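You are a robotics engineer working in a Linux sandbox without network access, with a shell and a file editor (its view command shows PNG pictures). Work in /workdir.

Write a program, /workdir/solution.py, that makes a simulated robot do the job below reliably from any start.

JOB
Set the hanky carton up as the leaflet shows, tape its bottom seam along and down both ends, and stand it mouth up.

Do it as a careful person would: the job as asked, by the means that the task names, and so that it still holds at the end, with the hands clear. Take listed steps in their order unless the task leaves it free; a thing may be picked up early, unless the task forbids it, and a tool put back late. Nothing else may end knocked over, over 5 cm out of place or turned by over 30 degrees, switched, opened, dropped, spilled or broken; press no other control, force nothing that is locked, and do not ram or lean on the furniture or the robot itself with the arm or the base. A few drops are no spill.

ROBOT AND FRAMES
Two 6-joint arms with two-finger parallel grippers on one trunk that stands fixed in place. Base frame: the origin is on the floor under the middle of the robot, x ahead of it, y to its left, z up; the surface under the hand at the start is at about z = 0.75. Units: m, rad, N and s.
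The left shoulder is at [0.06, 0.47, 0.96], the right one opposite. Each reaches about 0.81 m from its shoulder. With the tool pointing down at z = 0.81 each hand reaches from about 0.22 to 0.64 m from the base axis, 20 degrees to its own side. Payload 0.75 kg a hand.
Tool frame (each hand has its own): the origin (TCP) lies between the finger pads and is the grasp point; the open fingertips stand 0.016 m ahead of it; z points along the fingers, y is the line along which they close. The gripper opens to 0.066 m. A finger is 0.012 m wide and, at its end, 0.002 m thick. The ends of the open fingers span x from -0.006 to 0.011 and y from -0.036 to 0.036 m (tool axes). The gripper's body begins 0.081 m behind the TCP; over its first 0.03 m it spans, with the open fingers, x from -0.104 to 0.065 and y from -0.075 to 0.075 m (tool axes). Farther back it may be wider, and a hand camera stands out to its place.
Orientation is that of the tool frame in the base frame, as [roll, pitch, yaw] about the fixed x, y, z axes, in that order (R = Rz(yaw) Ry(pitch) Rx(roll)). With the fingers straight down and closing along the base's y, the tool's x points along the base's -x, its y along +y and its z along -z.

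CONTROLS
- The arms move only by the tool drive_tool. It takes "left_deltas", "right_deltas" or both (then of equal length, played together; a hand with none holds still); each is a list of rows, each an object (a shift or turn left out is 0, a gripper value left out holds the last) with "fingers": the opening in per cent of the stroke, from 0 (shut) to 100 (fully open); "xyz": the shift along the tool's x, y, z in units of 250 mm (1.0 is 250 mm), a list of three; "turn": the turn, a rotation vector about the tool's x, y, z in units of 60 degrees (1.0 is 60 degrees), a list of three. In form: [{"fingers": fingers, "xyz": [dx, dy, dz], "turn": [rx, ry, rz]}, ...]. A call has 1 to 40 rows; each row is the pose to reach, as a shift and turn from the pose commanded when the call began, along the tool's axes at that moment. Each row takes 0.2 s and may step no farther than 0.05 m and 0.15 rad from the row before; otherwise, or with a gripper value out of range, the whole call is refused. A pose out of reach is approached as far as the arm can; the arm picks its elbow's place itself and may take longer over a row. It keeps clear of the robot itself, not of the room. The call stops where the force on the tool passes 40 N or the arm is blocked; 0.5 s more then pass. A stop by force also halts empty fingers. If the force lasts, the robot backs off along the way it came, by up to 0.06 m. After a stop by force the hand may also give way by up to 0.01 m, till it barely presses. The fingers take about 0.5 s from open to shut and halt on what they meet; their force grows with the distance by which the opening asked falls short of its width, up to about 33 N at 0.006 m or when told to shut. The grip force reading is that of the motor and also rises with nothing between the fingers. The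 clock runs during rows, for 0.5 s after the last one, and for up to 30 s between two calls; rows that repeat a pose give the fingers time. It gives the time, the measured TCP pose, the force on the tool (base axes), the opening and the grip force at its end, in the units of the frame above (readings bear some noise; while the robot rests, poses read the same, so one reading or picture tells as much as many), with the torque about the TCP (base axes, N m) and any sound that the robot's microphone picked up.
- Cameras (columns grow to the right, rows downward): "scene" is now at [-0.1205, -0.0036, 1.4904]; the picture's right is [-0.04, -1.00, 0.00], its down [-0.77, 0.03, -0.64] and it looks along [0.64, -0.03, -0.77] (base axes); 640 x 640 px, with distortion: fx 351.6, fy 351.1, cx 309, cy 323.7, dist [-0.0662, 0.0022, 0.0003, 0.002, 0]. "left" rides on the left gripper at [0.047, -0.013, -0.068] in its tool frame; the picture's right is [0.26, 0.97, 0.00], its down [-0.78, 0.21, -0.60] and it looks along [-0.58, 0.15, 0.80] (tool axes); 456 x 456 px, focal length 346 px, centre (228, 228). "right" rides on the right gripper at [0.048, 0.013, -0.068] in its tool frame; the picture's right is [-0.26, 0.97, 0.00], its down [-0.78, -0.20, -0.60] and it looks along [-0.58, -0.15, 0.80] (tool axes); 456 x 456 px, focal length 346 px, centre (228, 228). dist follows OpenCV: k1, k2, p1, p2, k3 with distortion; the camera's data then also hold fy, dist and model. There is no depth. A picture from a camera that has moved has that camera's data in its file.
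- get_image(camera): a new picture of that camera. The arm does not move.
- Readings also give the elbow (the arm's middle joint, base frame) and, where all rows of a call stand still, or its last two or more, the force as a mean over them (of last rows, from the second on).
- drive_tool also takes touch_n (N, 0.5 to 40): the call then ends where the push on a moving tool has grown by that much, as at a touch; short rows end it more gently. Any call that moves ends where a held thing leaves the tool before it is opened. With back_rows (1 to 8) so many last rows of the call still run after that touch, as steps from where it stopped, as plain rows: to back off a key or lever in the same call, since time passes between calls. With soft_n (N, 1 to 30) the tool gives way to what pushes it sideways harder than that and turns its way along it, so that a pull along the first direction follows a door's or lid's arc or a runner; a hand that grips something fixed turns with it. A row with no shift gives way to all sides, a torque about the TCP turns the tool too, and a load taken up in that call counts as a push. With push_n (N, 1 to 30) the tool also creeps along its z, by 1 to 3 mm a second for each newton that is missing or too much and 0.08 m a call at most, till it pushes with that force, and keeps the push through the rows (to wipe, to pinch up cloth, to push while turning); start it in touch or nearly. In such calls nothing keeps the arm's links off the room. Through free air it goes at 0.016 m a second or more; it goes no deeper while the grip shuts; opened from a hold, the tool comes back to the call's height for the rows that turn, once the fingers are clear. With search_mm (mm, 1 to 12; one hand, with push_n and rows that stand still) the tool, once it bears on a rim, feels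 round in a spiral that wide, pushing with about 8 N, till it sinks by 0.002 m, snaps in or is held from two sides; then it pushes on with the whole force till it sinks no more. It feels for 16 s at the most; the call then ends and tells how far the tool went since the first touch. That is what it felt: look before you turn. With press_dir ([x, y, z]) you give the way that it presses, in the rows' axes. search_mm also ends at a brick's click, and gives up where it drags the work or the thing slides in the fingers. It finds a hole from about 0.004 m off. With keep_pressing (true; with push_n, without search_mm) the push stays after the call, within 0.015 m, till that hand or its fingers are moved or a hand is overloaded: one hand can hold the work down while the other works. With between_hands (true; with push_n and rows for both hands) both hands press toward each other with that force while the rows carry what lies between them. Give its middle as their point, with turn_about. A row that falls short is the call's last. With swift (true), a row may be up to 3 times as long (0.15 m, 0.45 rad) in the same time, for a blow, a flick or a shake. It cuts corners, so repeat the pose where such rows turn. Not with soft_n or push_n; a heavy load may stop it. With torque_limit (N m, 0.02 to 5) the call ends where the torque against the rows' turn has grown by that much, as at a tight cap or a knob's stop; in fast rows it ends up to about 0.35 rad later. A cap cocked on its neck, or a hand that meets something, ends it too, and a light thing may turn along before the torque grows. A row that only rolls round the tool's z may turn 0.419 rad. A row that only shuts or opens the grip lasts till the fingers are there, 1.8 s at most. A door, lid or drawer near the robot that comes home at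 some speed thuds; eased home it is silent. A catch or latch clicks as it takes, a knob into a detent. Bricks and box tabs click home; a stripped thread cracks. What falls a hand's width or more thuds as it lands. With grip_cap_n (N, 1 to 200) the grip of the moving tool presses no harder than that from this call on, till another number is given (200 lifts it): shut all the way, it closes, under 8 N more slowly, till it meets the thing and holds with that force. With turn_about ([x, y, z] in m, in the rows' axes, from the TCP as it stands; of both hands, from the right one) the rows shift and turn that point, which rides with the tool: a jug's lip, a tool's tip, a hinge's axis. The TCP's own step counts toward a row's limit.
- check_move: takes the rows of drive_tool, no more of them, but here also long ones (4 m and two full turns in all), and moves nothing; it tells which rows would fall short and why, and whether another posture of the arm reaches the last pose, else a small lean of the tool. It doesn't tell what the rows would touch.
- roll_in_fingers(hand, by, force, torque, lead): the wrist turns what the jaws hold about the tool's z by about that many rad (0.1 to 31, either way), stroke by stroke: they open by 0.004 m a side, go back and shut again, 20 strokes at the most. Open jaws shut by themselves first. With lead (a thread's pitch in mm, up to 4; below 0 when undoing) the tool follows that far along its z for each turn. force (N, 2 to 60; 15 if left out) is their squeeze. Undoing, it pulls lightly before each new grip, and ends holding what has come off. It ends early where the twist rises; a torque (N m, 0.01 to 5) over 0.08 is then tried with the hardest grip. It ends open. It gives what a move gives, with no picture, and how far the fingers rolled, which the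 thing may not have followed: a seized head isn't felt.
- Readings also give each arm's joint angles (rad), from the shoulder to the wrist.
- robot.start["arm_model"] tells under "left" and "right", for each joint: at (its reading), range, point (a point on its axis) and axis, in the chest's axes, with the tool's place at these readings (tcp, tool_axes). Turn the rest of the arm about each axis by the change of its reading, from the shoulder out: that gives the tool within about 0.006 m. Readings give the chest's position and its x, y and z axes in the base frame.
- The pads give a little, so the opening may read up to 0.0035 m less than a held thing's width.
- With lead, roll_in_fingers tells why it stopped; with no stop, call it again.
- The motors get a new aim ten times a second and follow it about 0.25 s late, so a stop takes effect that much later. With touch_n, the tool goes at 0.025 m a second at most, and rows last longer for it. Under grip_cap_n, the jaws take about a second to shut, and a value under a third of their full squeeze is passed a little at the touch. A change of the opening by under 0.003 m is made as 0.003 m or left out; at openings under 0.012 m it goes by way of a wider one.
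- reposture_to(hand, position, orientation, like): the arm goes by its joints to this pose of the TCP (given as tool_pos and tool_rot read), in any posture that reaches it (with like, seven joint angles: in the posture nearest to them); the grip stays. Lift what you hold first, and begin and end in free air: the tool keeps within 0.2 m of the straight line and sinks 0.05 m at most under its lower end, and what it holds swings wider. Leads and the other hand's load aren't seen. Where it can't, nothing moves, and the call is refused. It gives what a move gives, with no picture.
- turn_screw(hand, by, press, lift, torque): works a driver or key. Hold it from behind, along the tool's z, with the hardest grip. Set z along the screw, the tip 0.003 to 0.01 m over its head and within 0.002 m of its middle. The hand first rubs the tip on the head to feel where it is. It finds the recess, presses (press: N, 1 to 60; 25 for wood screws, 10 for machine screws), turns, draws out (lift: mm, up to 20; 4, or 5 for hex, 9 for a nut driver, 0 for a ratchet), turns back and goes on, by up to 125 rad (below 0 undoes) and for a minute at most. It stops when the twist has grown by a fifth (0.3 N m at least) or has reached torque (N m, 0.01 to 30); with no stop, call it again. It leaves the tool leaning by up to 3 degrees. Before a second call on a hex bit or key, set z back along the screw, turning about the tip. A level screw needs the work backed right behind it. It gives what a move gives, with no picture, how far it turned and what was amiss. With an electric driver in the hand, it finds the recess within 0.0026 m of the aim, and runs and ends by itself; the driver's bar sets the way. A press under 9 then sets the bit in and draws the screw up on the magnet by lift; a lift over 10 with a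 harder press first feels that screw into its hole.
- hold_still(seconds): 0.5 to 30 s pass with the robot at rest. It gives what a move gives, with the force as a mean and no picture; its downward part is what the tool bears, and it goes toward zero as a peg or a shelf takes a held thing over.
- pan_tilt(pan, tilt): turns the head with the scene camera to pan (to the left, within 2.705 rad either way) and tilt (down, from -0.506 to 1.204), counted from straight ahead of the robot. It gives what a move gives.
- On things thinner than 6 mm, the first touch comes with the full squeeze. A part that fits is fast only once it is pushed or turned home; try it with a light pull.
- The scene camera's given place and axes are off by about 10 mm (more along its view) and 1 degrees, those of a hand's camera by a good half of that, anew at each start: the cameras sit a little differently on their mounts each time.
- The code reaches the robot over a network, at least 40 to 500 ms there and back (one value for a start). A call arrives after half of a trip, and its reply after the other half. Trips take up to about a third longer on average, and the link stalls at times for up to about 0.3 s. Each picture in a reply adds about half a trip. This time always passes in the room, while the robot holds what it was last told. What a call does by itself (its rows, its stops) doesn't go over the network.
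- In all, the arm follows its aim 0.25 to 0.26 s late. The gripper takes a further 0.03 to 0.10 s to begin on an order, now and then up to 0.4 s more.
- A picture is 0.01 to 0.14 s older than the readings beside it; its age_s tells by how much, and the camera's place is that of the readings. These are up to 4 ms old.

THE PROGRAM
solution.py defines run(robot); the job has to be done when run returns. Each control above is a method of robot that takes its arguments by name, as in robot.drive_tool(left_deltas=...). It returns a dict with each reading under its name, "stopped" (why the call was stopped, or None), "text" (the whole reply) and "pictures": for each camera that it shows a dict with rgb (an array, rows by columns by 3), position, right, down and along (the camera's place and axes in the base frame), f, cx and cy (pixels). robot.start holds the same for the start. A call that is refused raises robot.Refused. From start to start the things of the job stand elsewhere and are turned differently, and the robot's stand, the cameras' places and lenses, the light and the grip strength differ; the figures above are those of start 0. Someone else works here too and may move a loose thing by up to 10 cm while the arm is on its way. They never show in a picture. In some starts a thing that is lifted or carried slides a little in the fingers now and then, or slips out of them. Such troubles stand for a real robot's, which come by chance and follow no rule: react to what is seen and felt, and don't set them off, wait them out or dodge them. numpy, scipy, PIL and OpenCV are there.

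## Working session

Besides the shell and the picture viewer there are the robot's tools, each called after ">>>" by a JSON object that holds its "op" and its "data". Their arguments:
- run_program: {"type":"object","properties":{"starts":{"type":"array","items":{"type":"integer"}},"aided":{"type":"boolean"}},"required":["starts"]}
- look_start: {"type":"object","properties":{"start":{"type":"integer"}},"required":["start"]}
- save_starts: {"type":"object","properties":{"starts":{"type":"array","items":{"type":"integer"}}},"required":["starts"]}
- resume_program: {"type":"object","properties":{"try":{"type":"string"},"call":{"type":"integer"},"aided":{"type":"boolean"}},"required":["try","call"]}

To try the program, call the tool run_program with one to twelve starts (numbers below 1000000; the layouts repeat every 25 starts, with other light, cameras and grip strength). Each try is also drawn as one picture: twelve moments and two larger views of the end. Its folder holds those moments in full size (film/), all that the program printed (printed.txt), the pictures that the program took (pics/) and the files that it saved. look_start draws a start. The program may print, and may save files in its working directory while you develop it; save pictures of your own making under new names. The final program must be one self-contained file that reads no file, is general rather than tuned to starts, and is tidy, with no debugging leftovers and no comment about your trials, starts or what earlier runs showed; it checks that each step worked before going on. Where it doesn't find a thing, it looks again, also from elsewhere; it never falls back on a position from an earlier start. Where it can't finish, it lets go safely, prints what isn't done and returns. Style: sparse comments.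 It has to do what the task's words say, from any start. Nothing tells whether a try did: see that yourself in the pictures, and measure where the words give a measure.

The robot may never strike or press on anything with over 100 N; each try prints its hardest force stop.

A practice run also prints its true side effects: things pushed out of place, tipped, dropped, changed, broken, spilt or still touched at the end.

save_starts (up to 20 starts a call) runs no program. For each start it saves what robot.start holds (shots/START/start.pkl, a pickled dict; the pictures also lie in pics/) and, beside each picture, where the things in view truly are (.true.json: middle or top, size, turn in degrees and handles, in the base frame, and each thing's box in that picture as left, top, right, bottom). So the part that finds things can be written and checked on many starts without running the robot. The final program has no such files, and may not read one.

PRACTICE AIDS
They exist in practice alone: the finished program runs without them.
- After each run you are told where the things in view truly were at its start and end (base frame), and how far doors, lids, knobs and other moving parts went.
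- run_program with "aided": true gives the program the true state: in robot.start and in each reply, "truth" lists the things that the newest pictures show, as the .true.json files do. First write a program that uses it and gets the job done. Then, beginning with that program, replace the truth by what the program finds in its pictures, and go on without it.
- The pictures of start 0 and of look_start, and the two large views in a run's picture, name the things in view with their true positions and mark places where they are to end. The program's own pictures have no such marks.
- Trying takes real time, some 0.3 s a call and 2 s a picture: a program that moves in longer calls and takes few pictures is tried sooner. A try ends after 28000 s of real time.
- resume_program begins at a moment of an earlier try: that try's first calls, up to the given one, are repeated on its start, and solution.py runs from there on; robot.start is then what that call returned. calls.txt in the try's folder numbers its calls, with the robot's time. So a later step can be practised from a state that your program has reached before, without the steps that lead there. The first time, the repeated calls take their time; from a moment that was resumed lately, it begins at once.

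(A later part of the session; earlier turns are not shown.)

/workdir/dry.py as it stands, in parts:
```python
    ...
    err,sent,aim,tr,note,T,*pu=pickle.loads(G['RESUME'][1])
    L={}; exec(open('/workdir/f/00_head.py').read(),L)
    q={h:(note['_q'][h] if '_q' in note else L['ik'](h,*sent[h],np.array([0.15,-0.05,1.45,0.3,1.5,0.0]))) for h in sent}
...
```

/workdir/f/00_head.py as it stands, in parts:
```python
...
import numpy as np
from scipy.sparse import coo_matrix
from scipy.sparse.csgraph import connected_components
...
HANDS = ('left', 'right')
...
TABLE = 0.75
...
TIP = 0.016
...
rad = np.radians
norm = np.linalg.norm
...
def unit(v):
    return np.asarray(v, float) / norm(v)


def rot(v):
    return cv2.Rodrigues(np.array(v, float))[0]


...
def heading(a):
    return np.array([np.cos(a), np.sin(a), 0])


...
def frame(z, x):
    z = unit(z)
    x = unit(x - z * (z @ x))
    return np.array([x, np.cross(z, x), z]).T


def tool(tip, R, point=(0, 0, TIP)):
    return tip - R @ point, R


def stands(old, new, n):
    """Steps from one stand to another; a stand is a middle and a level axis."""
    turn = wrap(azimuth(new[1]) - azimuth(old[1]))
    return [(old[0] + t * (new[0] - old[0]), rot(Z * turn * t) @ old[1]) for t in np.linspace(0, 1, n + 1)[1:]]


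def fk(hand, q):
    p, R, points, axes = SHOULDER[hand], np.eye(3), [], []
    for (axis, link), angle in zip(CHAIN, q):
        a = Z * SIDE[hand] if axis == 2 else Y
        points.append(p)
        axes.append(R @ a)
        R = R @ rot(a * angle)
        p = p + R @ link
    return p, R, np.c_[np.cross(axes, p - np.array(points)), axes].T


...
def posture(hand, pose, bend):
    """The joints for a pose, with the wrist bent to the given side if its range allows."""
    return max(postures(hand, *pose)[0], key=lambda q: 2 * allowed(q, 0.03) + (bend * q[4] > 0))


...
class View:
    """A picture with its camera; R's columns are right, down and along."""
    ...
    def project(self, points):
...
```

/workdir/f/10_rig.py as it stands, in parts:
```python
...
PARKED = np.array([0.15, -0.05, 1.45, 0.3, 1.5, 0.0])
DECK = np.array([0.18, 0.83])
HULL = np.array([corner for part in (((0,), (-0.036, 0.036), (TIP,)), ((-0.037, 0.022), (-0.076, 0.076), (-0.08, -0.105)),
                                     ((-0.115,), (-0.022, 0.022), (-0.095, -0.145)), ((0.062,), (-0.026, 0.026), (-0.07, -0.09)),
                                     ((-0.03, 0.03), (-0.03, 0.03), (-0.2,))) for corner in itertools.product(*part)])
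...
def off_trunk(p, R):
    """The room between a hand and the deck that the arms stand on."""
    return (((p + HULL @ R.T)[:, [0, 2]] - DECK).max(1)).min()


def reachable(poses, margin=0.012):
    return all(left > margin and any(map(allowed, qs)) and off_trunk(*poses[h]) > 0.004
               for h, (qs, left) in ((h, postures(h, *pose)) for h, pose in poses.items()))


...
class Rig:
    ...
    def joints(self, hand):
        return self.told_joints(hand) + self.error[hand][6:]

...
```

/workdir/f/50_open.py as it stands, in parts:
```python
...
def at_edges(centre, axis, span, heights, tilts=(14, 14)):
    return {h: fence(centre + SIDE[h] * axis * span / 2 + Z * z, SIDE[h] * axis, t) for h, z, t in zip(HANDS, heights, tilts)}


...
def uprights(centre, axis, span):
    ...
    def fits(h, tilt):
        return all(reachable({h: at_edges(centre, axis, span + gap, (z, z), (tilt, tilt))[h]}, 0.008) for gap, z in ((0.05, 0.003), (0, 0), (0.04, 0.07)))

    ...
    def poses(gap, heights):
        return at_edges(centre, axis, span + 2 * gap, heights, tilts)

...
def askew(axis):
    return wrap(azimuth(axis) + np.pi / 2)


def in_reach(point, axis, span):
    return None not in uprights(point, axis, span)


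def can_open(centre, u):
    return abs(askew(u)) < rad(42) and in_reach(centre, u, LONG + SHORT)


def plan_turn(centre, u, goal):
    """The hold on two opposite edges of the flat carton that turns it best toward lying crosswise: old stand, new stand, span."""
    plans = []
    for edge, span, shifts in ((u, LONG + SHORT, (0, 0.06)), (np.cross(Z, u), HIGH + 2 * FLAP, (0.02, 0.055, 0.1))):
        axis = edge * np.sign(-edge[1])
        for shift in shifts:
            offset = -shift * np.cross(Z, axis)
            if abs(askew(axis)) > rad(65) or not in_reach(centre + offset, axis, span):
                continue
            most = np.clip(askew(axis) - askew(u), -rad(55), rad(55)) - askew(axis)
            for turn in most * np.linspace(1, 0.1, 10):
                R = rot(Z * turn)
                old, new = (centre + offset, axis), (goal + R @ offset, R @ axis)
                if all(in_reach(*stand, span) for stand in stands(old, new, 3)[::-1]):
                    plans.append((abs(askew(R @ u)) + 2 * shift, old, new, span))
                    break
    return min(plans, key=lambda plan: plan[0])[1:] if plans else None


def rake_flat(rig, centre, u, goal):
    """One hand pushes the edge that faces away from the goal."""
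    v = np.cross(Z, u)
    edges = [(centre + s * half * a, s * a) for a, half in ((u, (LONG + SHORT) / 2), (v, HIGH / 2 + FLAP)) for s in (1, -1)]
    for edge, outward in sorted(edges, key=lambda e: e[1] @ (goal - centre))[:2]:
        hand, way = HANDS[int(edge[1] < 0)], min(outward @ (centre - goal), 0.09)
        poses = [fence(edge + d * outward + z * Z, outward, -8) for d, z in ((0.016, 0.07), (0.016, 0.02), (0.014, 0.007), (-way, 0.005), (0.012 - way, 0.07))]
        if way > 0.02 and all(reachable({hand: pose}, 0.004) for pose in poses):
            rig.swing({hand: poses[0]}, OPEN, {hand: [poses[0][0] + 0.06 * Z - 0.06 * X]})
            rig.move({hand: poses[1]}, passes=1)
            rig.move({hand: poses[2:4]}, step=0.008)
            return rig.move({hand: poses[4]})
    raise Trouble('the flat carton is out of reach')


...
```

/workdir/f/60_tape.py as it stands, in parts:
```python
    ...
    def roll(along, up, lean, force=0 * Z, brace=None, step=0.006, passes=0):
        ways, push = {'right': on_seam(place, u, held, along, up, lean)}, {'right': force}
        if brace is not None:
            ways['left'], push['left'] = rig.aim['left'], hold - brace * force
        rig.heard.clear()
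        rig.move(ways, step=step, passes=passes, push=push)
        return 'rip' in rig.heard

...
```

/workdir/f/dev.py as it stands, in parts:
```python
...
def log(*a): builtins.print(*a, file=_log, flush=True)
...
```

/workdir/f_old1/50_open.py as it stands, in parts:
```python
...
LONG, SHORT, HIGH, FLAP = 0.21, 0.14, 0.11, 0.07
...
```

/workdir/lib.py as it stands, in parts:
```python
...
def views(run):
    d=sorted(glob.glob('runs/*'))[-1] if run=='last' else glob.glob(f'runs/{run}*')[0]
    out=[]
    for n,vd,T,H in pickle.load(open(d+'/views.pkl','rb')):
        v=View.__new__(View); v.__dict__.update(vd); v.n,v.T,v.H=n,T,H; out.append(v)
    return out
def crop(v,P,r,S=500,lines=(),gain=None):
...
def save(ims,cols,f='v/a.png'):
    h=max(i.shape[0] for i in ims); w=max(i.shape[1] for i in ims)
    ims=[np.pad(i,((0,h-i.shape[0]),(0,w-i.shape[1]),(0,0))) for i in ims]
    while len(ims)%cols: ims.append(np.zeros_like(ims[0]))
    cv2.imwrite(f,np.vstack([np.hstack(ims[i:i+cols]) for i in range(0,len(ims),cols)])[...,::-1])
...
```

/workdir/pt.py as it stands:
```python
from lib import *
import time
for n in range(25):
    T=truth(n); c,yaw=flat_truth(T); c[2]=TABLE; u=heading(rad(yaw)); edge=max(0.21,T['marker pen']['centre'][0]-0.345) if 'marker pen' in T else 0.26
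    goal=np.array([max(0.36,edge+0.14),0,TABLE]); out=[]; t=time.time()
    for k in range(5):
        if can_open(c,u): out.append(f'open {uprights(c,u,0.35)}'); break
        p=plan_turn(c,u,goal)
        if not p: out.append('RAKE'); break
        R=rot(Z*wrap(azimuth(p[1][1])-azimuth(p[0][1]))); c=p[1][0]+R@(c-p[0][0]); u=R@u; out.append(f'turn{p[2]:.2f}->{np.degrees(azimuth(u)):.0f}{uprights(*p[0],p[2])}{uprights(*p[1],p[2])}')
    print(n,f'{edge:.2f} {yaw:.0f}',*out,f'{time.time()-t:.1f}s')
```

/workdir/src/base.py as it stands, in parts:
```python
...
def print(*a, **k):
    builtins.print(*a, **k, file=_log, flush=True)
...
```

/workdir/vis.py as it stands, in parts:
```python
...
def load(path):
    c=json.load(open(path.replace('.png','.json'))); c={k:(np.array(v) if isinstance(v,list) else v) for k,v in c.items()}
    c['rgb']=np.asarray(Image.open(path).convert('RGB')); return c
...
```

```bash
cd /workdir && cat > ko2.py <<'E'
from lib import *
P=pickle.load(open('runs/068_start2/probe.pkl','rb')); S=[]
for y,az,tilt,z,Ps,t in P:
    k=int(re.search(r'row (\d+): ([^;]*)',t)[1])-1; S+=[(*Ps[k],True),(*Ps[k-1],False)]
n1=len(S)
S+=[(p,R,'body' in t) for p,R,t in pickle.load(open('runs/060_start0/probe.pkl','rb')) if 'body' in t or 'every row' in t]
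y=np.array([s[2] for s in S]); best=[]
for w,zz in ((0.036,0),(0.05,-0.02),(0.06,-0.04),(0.065,-0.05),(0.07,-0.06)):
  H=np.r_[HULL,[[a,b,zz] for a in (-0.012,0.012) for b in (-w,w)]]; Q=np.array([p+H@R.T for p,R,_ in S])
  for xe in np.arange(0.1,0.22,0.005):
    for zt in np.arange(0.72,0.87,0.005):
      dx,dz=Q[...,0]-xe,Q[...,2]-zt; g=np.where((dx>0)&(dz>0),np.hypot(dx,dz),np.maximum(dx,dz)).min(1)
      m=g[y].max(); best.append((round(np.mean((g<m)[:n1][~y[:n1]])+np.mean((g<m)[n1:][~y[n1:]])+(m-g[:n1][y[:n1]].mean())*100,2),round(xe,3),round(zt,3),round(m,4),w,zz,round(m-g[:n1][y[:n1]].mean(),4)))
best.sort(); print(*best[:6],sep='\n'); print([b for b in best if b[4]==0.036][0])
E
python3 ko2.py
```

```text
(np.float64(2.86), np.float64(0.1), np.float64(0.87), np.float64(0.069), 0.036, 0, np.float64(0.0162))
(np.float64(2.86), np.float64(0.1), np.float64(0.87), np.float64(0.069), 0.05, -0.02, np.float64(0.0162))
(np.float64(2.91), np.float64(0.1), np.float64(0.87), np.float64(0.069), 0.06, -0.04, np.float64(0.0167))
(np.float64(2.98), np.float64(0.1), np.float64(0.865), np.float64(0.0713), 0.036, 0, np.float64(0.0166))
(np.float64(2.98), np.float64(0.1), np.float64(0.87), np.float64(0.069), 0.065, -0.05, np.float64(0.0173))
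(np.float64(3.0), np.float64(0.1), np.float64(0.865), np.float64(0.0713), 0.05, -0.02, np.float64(0.0168))
(np.float64(2.86), np.float64(0.1), np.float64(0.87), np.float64(0.069), 0.036, 0, np.float64(0.0162))
```

```bash
cd /workdir && python3 - <<'E'
p='f/10_rig.py'; s=open(p).read()
s=s.replace("DECK = np.array([0.18, 0.83])","DECKS = np.array([[0.18, 0.83], [0.205, 0.8]])")
s=s.replace('''    """The room between a hand and the deck that the arms stand on."""
    return (((p + HULL @ R.T)[:, [0, 2]] - DECK).max(1)).min()''','''    """The room between a hand and the robot's own base."""
    return ((p + HULL @ R.T)[:, None, [0, 2]] - DECKS).max(2).min()''')
s=s.replace("def reachable(poses, margin=0.012):","def reachable(poses, margin=0.012, room=0.004):").replace("off_trunk(*poses[h]) > 0.004","off_trunk(*poses[h]) > room")
open(p,'w').write(s)
p='f/50_open.py'; s=open(p).read()
s=s.replace('''        return all(reachable({h: at_edges(centre, axis, span + gap, (z, z), (tilt, tilt))[h]}, 0.008) for gap, z in ((0.05, 0.003), (0, 0), (0.04, 0.07)))''','''        return all(reachable({h: at_edges(centre, axis, span + gap, (z, z), (tilt, tilt))[h]}, 0.008, 0.014)
                   for gap, z in ((0.05, 0.003), (0, 0), (0.04, 0.07)))''')
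a=s.index('def plan_turn('); b=s.index('def rake_flat(')
s=s[:a]+'''def plan_turn(centre, u, spot):
    """The hold on two opposite edges of the flat carton that turns it best toward lying crosswise: old stand, new stand, span."""
    plans = []
    for edge, span, shifts in ((u, LONG + SHORT, (0, 0.06)), (np.cross(Z, u), HIGH + 2 * FLAP, (0.02, 0.055, 0.1))):
        axis = edge * np.sign(-edge[1])
        most = np.clip(askew(axis) - askew(u), -rad(55), rad(55)) - askew(axis)
        for shift, goal in itertools.product(shifts, (spot + 0.025 * X, spot)):
            offset = -shift * np.cross(Z, axis)
            if abs(askew(axis)) > rad(65) or not in_reach(centre + offset, axis, span):
                continue
            for R in (rot(Z * most * share) for share in np.linspace(1, 0.1, 10)):
                old, new = (centre + offset, axis), (goal + R @ offset, R @ axis)
                if all(in_reach(*stand, span) for stand in stands(old, new, 3)[::-1]):
                    plans.append((abs(askew(R @ u)) + 2 * shift - can_open(goal, R @ u), old, new, span))
                    break
    return min(plans, key=lambda plan: plan[0])[1:] if plans else None


'''+s[b:]
open(p,'w').write(s)
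E
python3 pt.py | grep -v '^[0-9]* [0-9.]* -[0-9]* open \[4, 4\]'
```

```text
2 0.21 -168 turn0.25->-129[4, 4][-8, 4] open [4, -2] 0.1s
5 0.31 -97 turn0.35->-90[4, 4][4, 4] open [4, 4] 0.0s
7 0.21 7 turn0.25->-49[4, 4][4, -8] open [-8, 4] 0.1s
15 0.26 -2 turn0.25->-55[4, 4][4, -2] open [4, 4] 0.1s
17 0.26 78 turn0.35->44[4, 4][-2, -8] turn0.25->-55[4, 4][4, -2] open [4, 4] 0.2s
18 0.26 -87 open [9, 4] 0.0s
20 0.26 -118 turn0.35->-90[4, -2][4, 4] open [4, 4] 0.1s
22 0.21 -140 turn0.25->-128[4, 4][-8, 4] open [4, -2] 0.1s
```

```bash
cd /workdir && cat >> lib.py <<'E'
def tagged(run):
    d=glob.glob(f'runs/{run}*')[0]; sn=pickle.load(open(d+'/snap.pkl','rb')); tags=pickle.loads(sn[max(sn)])[4].get('tags',{})
    V=views(run)
    for v in V: v.tag=tags.get(v.n,''); v.run=d[5:]
    return V
def true_carton(T):
    t=T['hanky carton back wall']; v=-unit(t['axis']); u=unit(np.subtract(t['pivot'],t['centre'])); u=unit(u-v*(u@v)); n=np.cross(u,v)
    W=rad(180-t['now']); return np.array(t['centre'])-0.0715*(np.cos(W)*u+np.sin(W)*n),u,v,np.degrees(W)
E
python3 - <<'E'
import os; os.chdir('/workdir'); exec(open('lib.py').read())
import collections
for d in sorted(glob.glob('runs/0[5-6]*')):
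    try: V=tagged(d[5:])
    except Exception as e: continue
    c=collections.Counter(v.tag for v in V if v.name=='scene' and v.tag)
    if c: print(d[5:],dict(c),end='; ')
V=[v for v in tagged('065_start1') if v.tag in('flat','tube','box','end')]
save([crop(v,true_carton(v.T)[0],125,300) for v in V[1:]][:15],5)
E
```

```text
050_start10 {'gun': 1, 'box': 5}; 051_start10 {'gun': 3, 'tube': 2, 'box': 8}; 052_start10 {'gun': 1, 'box': 1}; 053_start10 {'gun': 4, 'box': 6, 'end': 1}; 054_start10 {'gun': 1, 'box': 1}; 055_start10 {'gun': 2, 'box': 1}; 056_start10 {'gun': 1, 'box': 1}; 057_start10 {'gun': 1, 'box': 1}; 058_start10 {'gun': 1, 'box': 1}; 059_start0 {'gun': 4, 'flat': 3, 'tube': 2, 'box': 3}; 059_start1 {'gun': 4, 'flat': 7, 'tube': 2, 'box': 7, 'held': 1}; 059_start17 {'gun': 4, 'flat': 7, 'tube': 2, 'box': 7, 'held': 1}; 059_start2 {'gun': 2, 'flat': 3}; 059_start3 {'gun': 4, 'flat': 3, 'tube': 2, 'box': 5}; 059_start7 {'gun': 4, 'flat': 3}; 060_start0 {'box': 4}; 061_start17 {'gun': 1, 'box': 1, 'held': 1}; 062_start17 {'gun': 3, 'box': 2, 'held': 1}; 063_start17 {'gun': 3, 'box': 2, 'held': 1}; 064_start17 {'gun': 3, 'box': 3, 'held': 1}; 065_start1 {'gun': 7, 'flat': 3, 'tube': 2, 'box': 10, 'held': 1, 'end': 1}; 065_start2 {'gun': 4, 'flat': 5, 'tube': 2, 'box': 5}; 065_start22 {'gun': 4, 'flat': 5, 'tube': 2, 'box': 5}; 065_start5 {'gun': 4, 'flat': 7, 'tube': 2, 'box': 5}; 065_start7 {'gun': 6, 'flat': 5, 'tube': 2, 'box': 8, 'held': 1}; 066_start5 {'gun': 1, 'box': 5, 'end': 1}; 067_start5 {'gun': 1, 'box': 4}; 
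```

View /workdir/v/a.png

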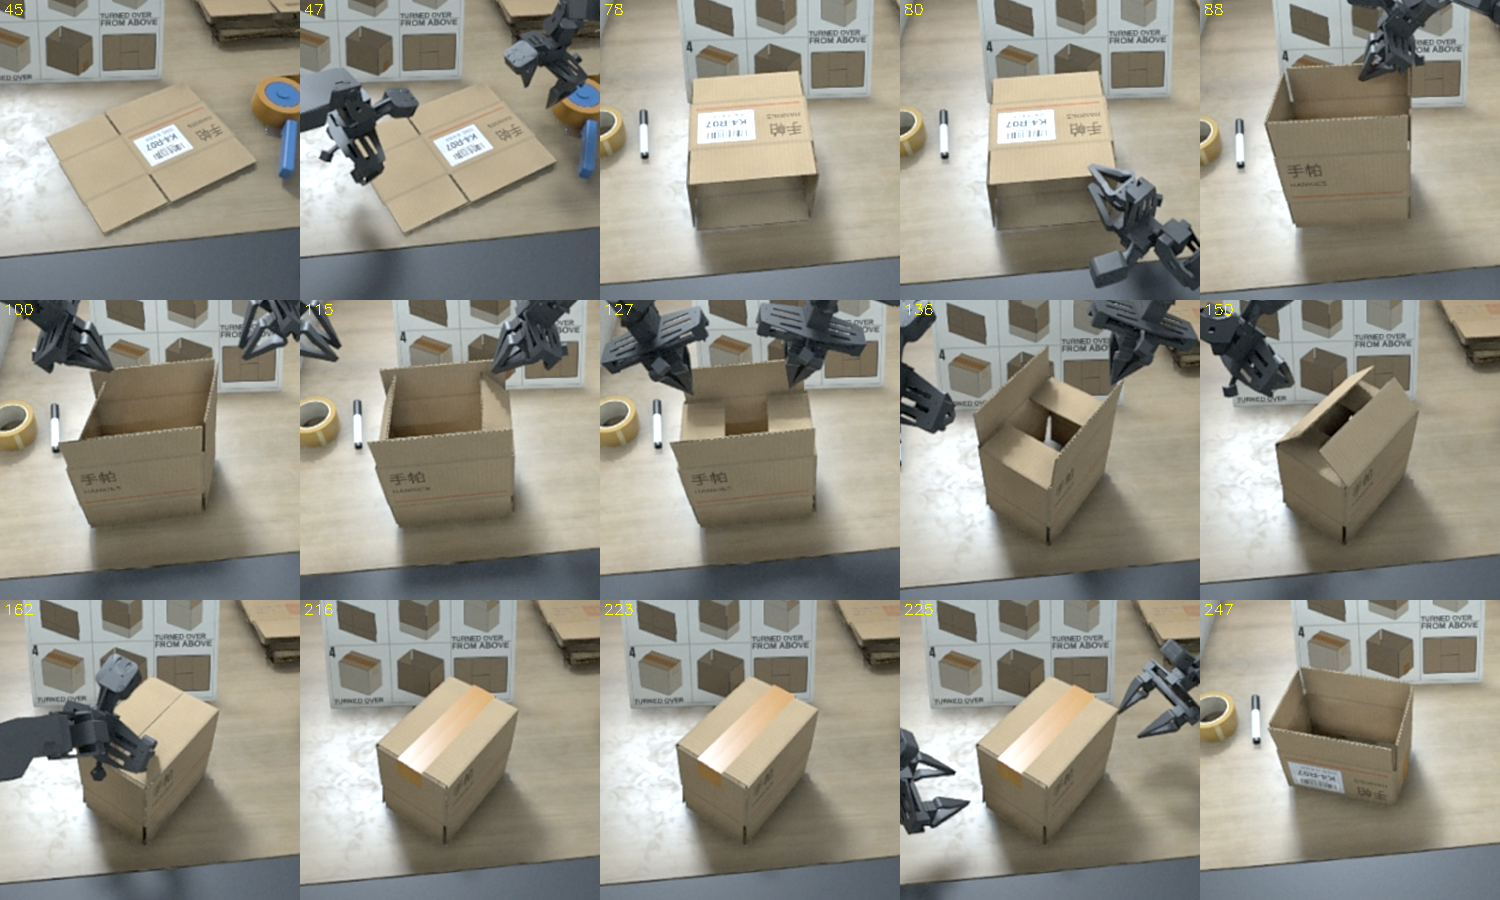

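```bash
cd /workdir && python3 - <<'E'
import os; os.chdir('/workdir'); exec(open('lib.py').read())
ims=[]
for r in ('065_start1','065_start7','064_start17'):
    V=tagged(r); k=[i for i,v in enumerate(V) if v.tag=='held'][0]; v=V[k]
    g=[w for w in V[:k] if w.tag=='gun']
    ims+=[crop(g[0],g[0].T['blue tape gun']['centre'],65,340),crop(g[-1],g[-1].T['blue tape gun']['centre'],65,340),crop(v,v.T['blue tape gun']['centre'],75,340),cv2.resize(V[k+1].rgb,(340,340))]
save(ims,4)
E
```

```text
(no output)
```

View /workdir/v/a.png

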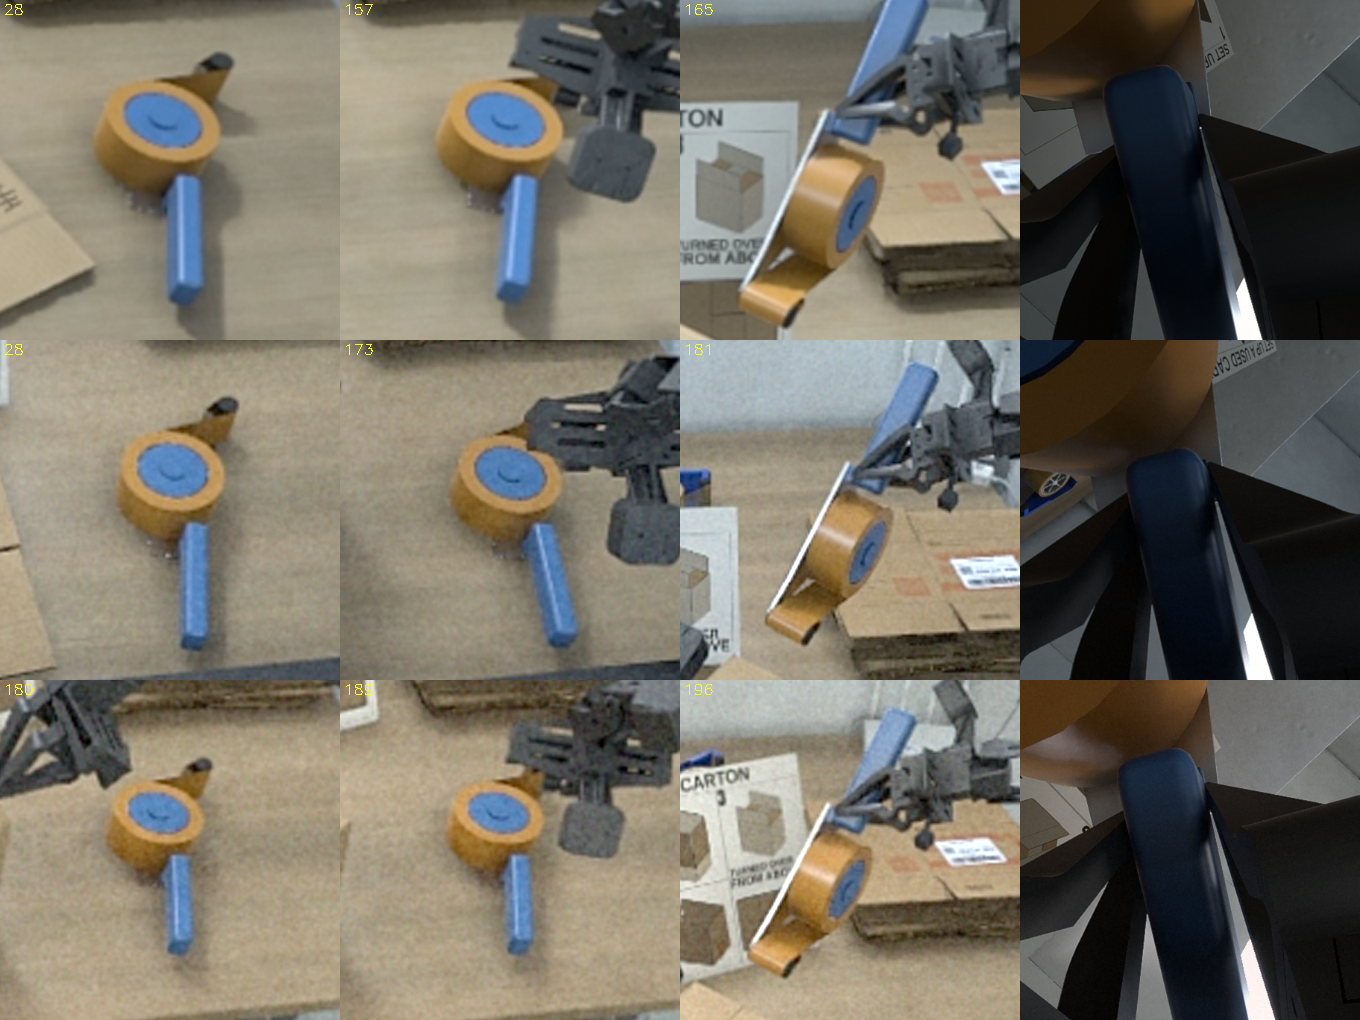

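```bash
cd /workdir && python3 - <<'E'
import os; os.chdir('/workdir'); exec(open('lib.py').read())
def rect(v,O,a,b,ra,rb,px):
    A,B=np.meshgrid(np.arange(*ra,px),np.arange(*rb,px)[::-1]); im=cv2.remap(v.rgb,v.project(O+A[...,None]*a+B[...,None]*b).astype(np.float32),None,cv2.INTER_CUBIC)
    im=(255*np.clip(im*(235/np.percentile(v.rgb,99))/255,0,1)**0.7).astype(np.uint8)
    for k in np.arange(-0.2,0.21,0.01):
        big=abs(k*100)%5<0.01 or abs(k*100)%5>4.99; x=int(round((k-ra[0])/px)); y=im.shape[0]-1-int(round((k-rb[0])/px)); c=(255,0,0) if abs(k)>1e-6 else (0,0,255)
        cv2.line(im,(x,0),(x,5+9*big),c,1); cv2.line(im,(0,y),(5+9*big,y),c,1)
    return im
ims=[]
for r in ('065_start1','065_start5'):
    V=tagged(r); v=[w for w in V if w.tag=='flat'][0]; c,u,m,W=true_carton(v.T); ims.append(rect(v,np.r_[c[:2],0.761],u,m,(-0.2,0.2),(-0.14,0.14),0.0006))
V=tagged('065_start7'); v=[w for w in V if w.tag=='gun'][0]; t=v.T['blue tape gun']; G=rot(Z*rad(t['yaw'])); O=np.array(t['centre'])+G@[0.035,0.0095,0]; print(t)
ims.append(rect(v,O+0.027*Z,G[:,0],G[:,1],(-0.24,0.14),(-0.1,0.08),0.00057))
w=[w for w in V if w.name=='right']
best=min(w,key=lambda w:norm(w.project(O-0.03*G[:,0])-228)); ims.append(rect(best,O+0.027*Z,G[:,0],G[:,1],(-0.24,0.14),(-0.1,0.08),0.00057)); print(best.p-O)
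save(ims,2)
E
```

```text
{'name': 'blue tape gun', 'centre': [0.383, -0.261, 0.779], 'size': [0.307, 0.125, 0.058], 'yaw': -14.0, 'tilt': 0, 'foot_top_z': [0.75, 0.808], 'handles': [[0.288, -0.254, 0.779]]}
[-0.03   0.095  0.392]
```

View /workdir/v/a.png

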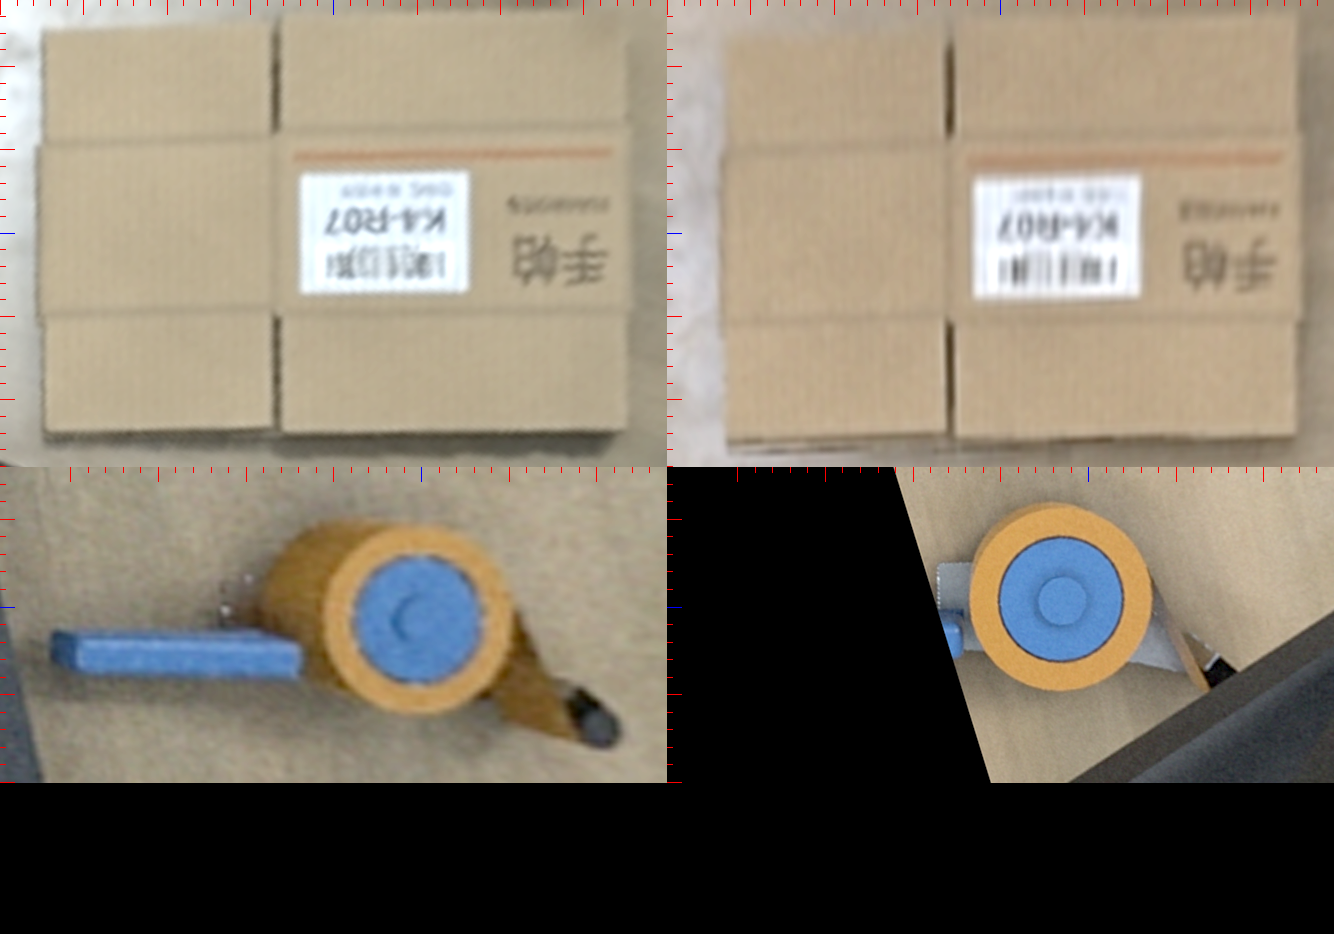

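```bash
cd /workdir && python3 - <<'E'
p='f/10_rig.py'; s=open(p).read()
a=s.index('HULL = '); b=s.index('EMPTY = ')
s=s[:a]+'''HAND_PARTS = [block((-0.003, 0.003), (-0.036, 0.036), (0, TIP)), block((-0.037, 0.022), (-0.076, 0.076), (-0.08, -0.105)),
              block((-0.115, -0.03), (-0.022, 0.022), (-0.095, -0.145)), block((0.02, 0.062), (-0.026, 0.026), (-0.07, -0.09)),
              block((-0.03, 0.03), (-0.03, 0.03), (-0.1, -0.2))]
HULL = np.vstack(HAND_PARTS)
'''+s[b:]
open(p,'w').write(s)
p='f/00_head.py'; s=open(p).read()
s=s.replace('''def tool(tip''','''def block(*ranges):
    return np.array(list(itertools.product(*ranges)))


def tool(tip''')
s=s.replace("from scipy.sparse import coo_matrix","from scipy.ndimage import map_coordinates, maximum_filter\nfrom scipy.optimize import minimize\nfrom scipy.sparse import coo_matrix")
s=s.replace("return p, R, np.c_[np.cross(axes, p - np.array(points)), axes].T\n","return p, R, np.c_[np.cross(axes, p - np.array(points)), axes].T\n")
open(p,'w').write(s)
E
cat > f/20_sight.py <<'E'


# ---------------------------------------------------------------- fitting outlines to pictures

DIRECTIONS = 12


def arm_mask(view, joints):
    """True where the arms may hide the room."""
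    mask = np.zeros(view.rgb.shape[:2], np.uint8)
    for hand, q in joints.items():
        p, R, _ = fk(hand, q)
        parts = [p + part @ R.T for part in HAND_PARTS + [np.r_[HAND_PARTS[0], block((-0.02, 0.02), (-0.055, 0.055), (-0.06, -0.08))]]]
        links = np.array([fk(hand, q[:k])[0] for k in (2, 4)])
        parts += [t * links[0] + (1 - t) * links[1] + block(*[(-0.03, 0.03)] * 3) for t in np.linspace(0, 1, 12) if view.name != hand]
        for uv in map(view.project, parts):
            if uv.min() > -1e4:
                cv2.fillConvexPoly(mask, cv2.convexHull(uv.astype(np.int32)), 1)
    return cv2.dilate(mask, np.ones((5, 5)))


def tones(rgb):
    """Brightness, warmth and greenness on a log scale."""
    mix = np.array([[0.33, 0.33, 0.33], [1.2, 0, -1.2], [-0.8, 1.6, -0.8]], np.float32)
    return np.log(rgb.astype(np.float32) + 0.12 * float(np.percentile(rgb, 90))) @ mix.T


class Sight:
    """How surely a picture shows an edge, by direction and pixel: sharp for fitting, soft for searching."""

    def __init__(self, view, hidden, layers, least=0.012):
        self.view, self.hidden = view, hidden
        y, x = np.mgrid[-7:8, -7:8]
        power = []
        for a in np.arange(DIRECTIONS) * np.pi / DIRECTIONS:
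            along, across = x * np.cos(a) + y * np.sin(a), y * np.cos(a) - x * np.sin(a)
            kernel = across * np.exp(-0.5 * ((along / 2.6) ** 2 + (across / 0.85) ** 2))
            power.append((cv2.filter2D(layers, -1, 2 * kernel / np.abs(kernel).sum()).reshape(*hidden.shape, -1) ** 2).sum(2))
        noise = 9 * np.median(np.array(power)[:, ::3, ::3]) + least ** 2
        self.sharp, self.soft = [], []
        for k, p in enumerate(power):
            a = k * np.pi / DIRECTIONS
            sides = [cv2.warpAffine(p, np.array([[1, 0, -s * np.sin(a)], [0, 1, s * np.cos(a)]]), p.shape[::-1]) for s in (1, -1)]
            edge = (p >= np.maximum(*sides)) * p / (p + noise + 4 * power[k - DIRECTIONS // 2]) * (hidden == 0)
            edge = edge.astype(np.float32) * max(abs(np.sin(a)), abs(np.cos(a))) ** -1
            clutter = cv2.GaussianBlur(edge, (0, 0), 7)
            self.sharp.append(2.8 * (cv2.GaussianBlur(edge, (0, 0), 1.0) - clutter))
            self.soft.append(8 * (cv2.GaussianBlur(edge, (0, 0), 2.4) - clutter))
        self.sharp, self.soft = np.array(self.sharp + self.sharp[:1]), np.array(self.soft + self.soft[:1])

    def match(self, strokes, soft=False, order=1):
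        """The length of edge, in pixels, that is found along short strokes (..., n, 2, 3)."""
        uv = self.view.project(strokes)
        middle, d = (uv[..., 0, :] + uv[..., 1, :]) / 2, uv[..., 1, :] - uv[..., 0, :]
        where = [np.arctan2(d[..., 1], d[..., 0]) % np.pi * DIRECTIONS / np.pi, middle[..., 1], middle[..., 0]]
        return (map_coordinates(self.soft if soft else self.sharp, where, order=order) * np.hypot(d[..., 0], d[..., 1])).sum(-1)

    def share(self, strokes):
        """How much of an outline's part in plain view is found, and how much of it is in plain view."""
        uv = self.view.project(strokes)
        length = norm(uv[:, 1] - uv[:, 0], axis=1) * (uv.min((1, 2)) > -1e4)
        clear = length @ map_coordinates(1 - self.hidden, uv.mean(1).T[::-1], order=0)
        return self.match(strokes) / (clear + 20), clear / (length.sum() + 1)

    def search(self, strokes_at, spots, yaws, keep=6):
        """The best few stands (x, y, yaw) of an outline on a grid of spots (rows, columns, 3)."""
        scores = np.array([self.match(strokes_at(yaw) + spots[:, :, None, None], True, 0) for yaw in yaws])
        peaks = np.argwhere(scores == maximum_filter(scores, 5))
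        peaks = sorted(peaks, key=lambda k: -scores[tuple(k)])[:keep]
        return [np.r_[spots[i, j, :2], yaws[k]] for k, i, j in peaks]

    def refine(self, strokes_of, start, steps, doubt=np.inf, soft=(True, False)):
        x = np.zeros(len(start))
        for blurred in soft:
            cost = lambda x: np.sum((x / doubt) ** 2) - self.match(strokes_of(start + x * steps), blurred)
            simplex = x + np.eye(len(x) + 1, len(x), -1) * (1 if blurred else 0.5)
            x = minimize(cost, x, method='Nelder-Mead', options={'initial_simplex': simplex, 'xatol': 0.03, 'fatol': 0.05}).x
        return start + x * steps


def grid(x, y, step):
    return np.stack(np.broadcast_arrays(np.arange(*x, step)[:, None], np.arange(*y, step), 0), -1)


def rim(polygons, step):
    """Short strokes along the sides of closed polygons."""
    strokes = []
    for polygon in polygons:
        for a, b in zip(polygon, np.roll(polygon, -1, 0)):
            t = np.linspace(0, 1, int(norm(b - a) / step) + 2)[:, None]
            strokes.append(np.stack([a + t[:-1] * (b - a), a + t[1:] * (b - a)], 1))
    return np.vstack(strokes)


def silhouettes(solids, eye):
    """The outlines of convex solids as seen from eye."""
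    axes = frame(solids[0].mean(0) - eye, [0.3, 0.5, 0.7])
    rays = [(solid - eye) @ axes for solid in solids]
    return [solid[cv2.convexHull((d[:, :2] / d[:, 2:]).astype(np.float32), returnPoints=False)[:, 0]] for solid, d in zip(solids, rays)]


def in_view(strokes, sheets, eye):
    """Which strokes no rectangular sheet hides from eye."""
    points = strokes.mean(1)[:, None]
    origin, a, b = sheets[:, 0], sheets[:, 1] - sheets[:, 0], sheets[:, 3] - sheets[:, 0]
    normal, ray = np.cross(a, b), (eye - points) / norm(eye - points, axis=-1, keepdims=True)
    t = ((origin - points) * normal).sum(-1) / ((ray * normal).sum(-1) + 1e-12)
    hit = points + t[..., None] * ray - origin
    inside = [np.abs((hit * side).sum(-1) / (side * side).sum(-1) - 0.5) < 0.5 for side in (a, b)]
    return ~((t > 0.001) & inside[0] & inside[1]).any(1)


# ---------------------------------------------------------------- the carton and the gun

def carton_sheets(shear, flaps):
    """Walls, flaps and label in the carton's own axes: x along the long walls, y toward the mouth, z toward the label.
    The bottom flaps' angles go front, right, back, left."""
    long, short = 0.1065 * X, 0.0722 * np.array([np.cos(rad(shear)), 0, np.sin(rad(shear))])
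    corners, sheets = np.array([-long - short, long - short, long + short, short - long]), []
    for k, (a, b, angle) in enumerate(zip(corners, np.roll(corners, -1, 0), flaps)):
        along, half = unit(b - a), 0.0555 - 0.003 * (k % 2)
        sheets.append([a - half * Y, b - half * Y, b + half * Y, a + half * Y])
        a, b = a + 0.002 * along, b - 0.002 * along
        for hinge, reach in ((half * Y, FLAP * Y), (-half * Y, FLAP * (np.sin(rad(angle)) * np.cross(along, Y) - np.cos(rad(angle)) * Y))):
            sheets.append([a + hinge, b + hinge, b + hinge + reach, a + hinge + reach])
    return np.array(sheets + [short + [[-0.088, -0.0365, 0.002], [0.012, -0.0365, 0.002], [0.012, 0.0365, 0.002], [-0.088, 0.0365, 0.002]]])


def carton_pose(rest, x):
    """The middle and the axes of a carton that lies, stands bottom up or stands mouth up at x = (x, y, yaw, shear)."""
    u = heading(x[2])
    mouth, height = {'lying': (np.cross(Z, u), 0.002 + 0.0722 * np.sin(rad(x[3]))), 'bottom up': (-Z, 0.1255), 'mouth up': (Z, 0.057)}[rest]
    return np.array([x[0], x[1], TABLE + height]), np.array([u, mouth, np.cross(u, mouth)]).T


def disc(x, y, r, *heights):
    return np.array([[x, y, z] + r * heading(a) for z in heights for a in np.arange(24) * np.pi / 12])


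GUN_BLUE = [disc(0, 0, 0.036, 0.025), block((-0.188, -0.064), (-0.037, -0.015), (-0.016, 0.016))]
GUN_REST = [disc(0, 0, 0.053, -0.024, 0.024), disc(0, 0, 0.053, 0.024), disc(0.1055, -0.06, 0.012, -0.024, 0.024),
            np.array([[x, y, z] for x, y in ((-0.07, 0.025), (-0.07, -0.037), (0.115, -0.066), (0.03, 0.025)) for z in (-0.029, -0.026)])]
GUN_HEIGHT = TABLE + 0.029
E
sed -i 's/    for (axis, link), angle in zip(CHAIN, q):/    for (axis, link), angle in zip(CHAIN, q):/' f/00_head.py
cat >> lib.py <<'E'
def joints_of(v):
    return {h:posture(h,v.H[h][0],1) for h in HANDS}
def draw(v,P,r,S,strokes,mask=None):
    w=View.__new__(View); w.__dict__.update(v.__dict__)
    if mask is not None: w.rgb=v.rgb.copy(); w.rgb[mask>0]=w.rgb[mask>0]*[0.6,0.6,0.6]+[0,0,60]
    return crop(w,P,r,S,[s for s in strokes])
E
python3 - <<'E'
import os,time; os.chdir('/workdir'); exec(open('lib.py').read())
V={v.n:v for v in tagged('065_start1')}; ims=[]
for n in (47,80,100,162,225,150):
    v=V[n]; m=arm_mask(v,joints_of(v)); t=time.time(); S=Sight(v,m,tones(v.rgb)); print(time.time()-t)
    c=true_carton(v.T)[0]; ims.append(draw(v,c,125,400,[],m))
    w=View.__new__(View); w.__dict__.update(v.__dict__); w.rgb=np.repeat(np.clip(S.sharp.max(0)*255,0,255).astype(np.uint8)[...,None],3,2); ims.append(crop(w,c,125,400,gain=0.8))
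save(ims,4)
E
```

```text
1.3230338096618652
1.2946953773498535
1.3161776065826416
1.208418369293213
1.3049206733703613
1.2108652591705322
```

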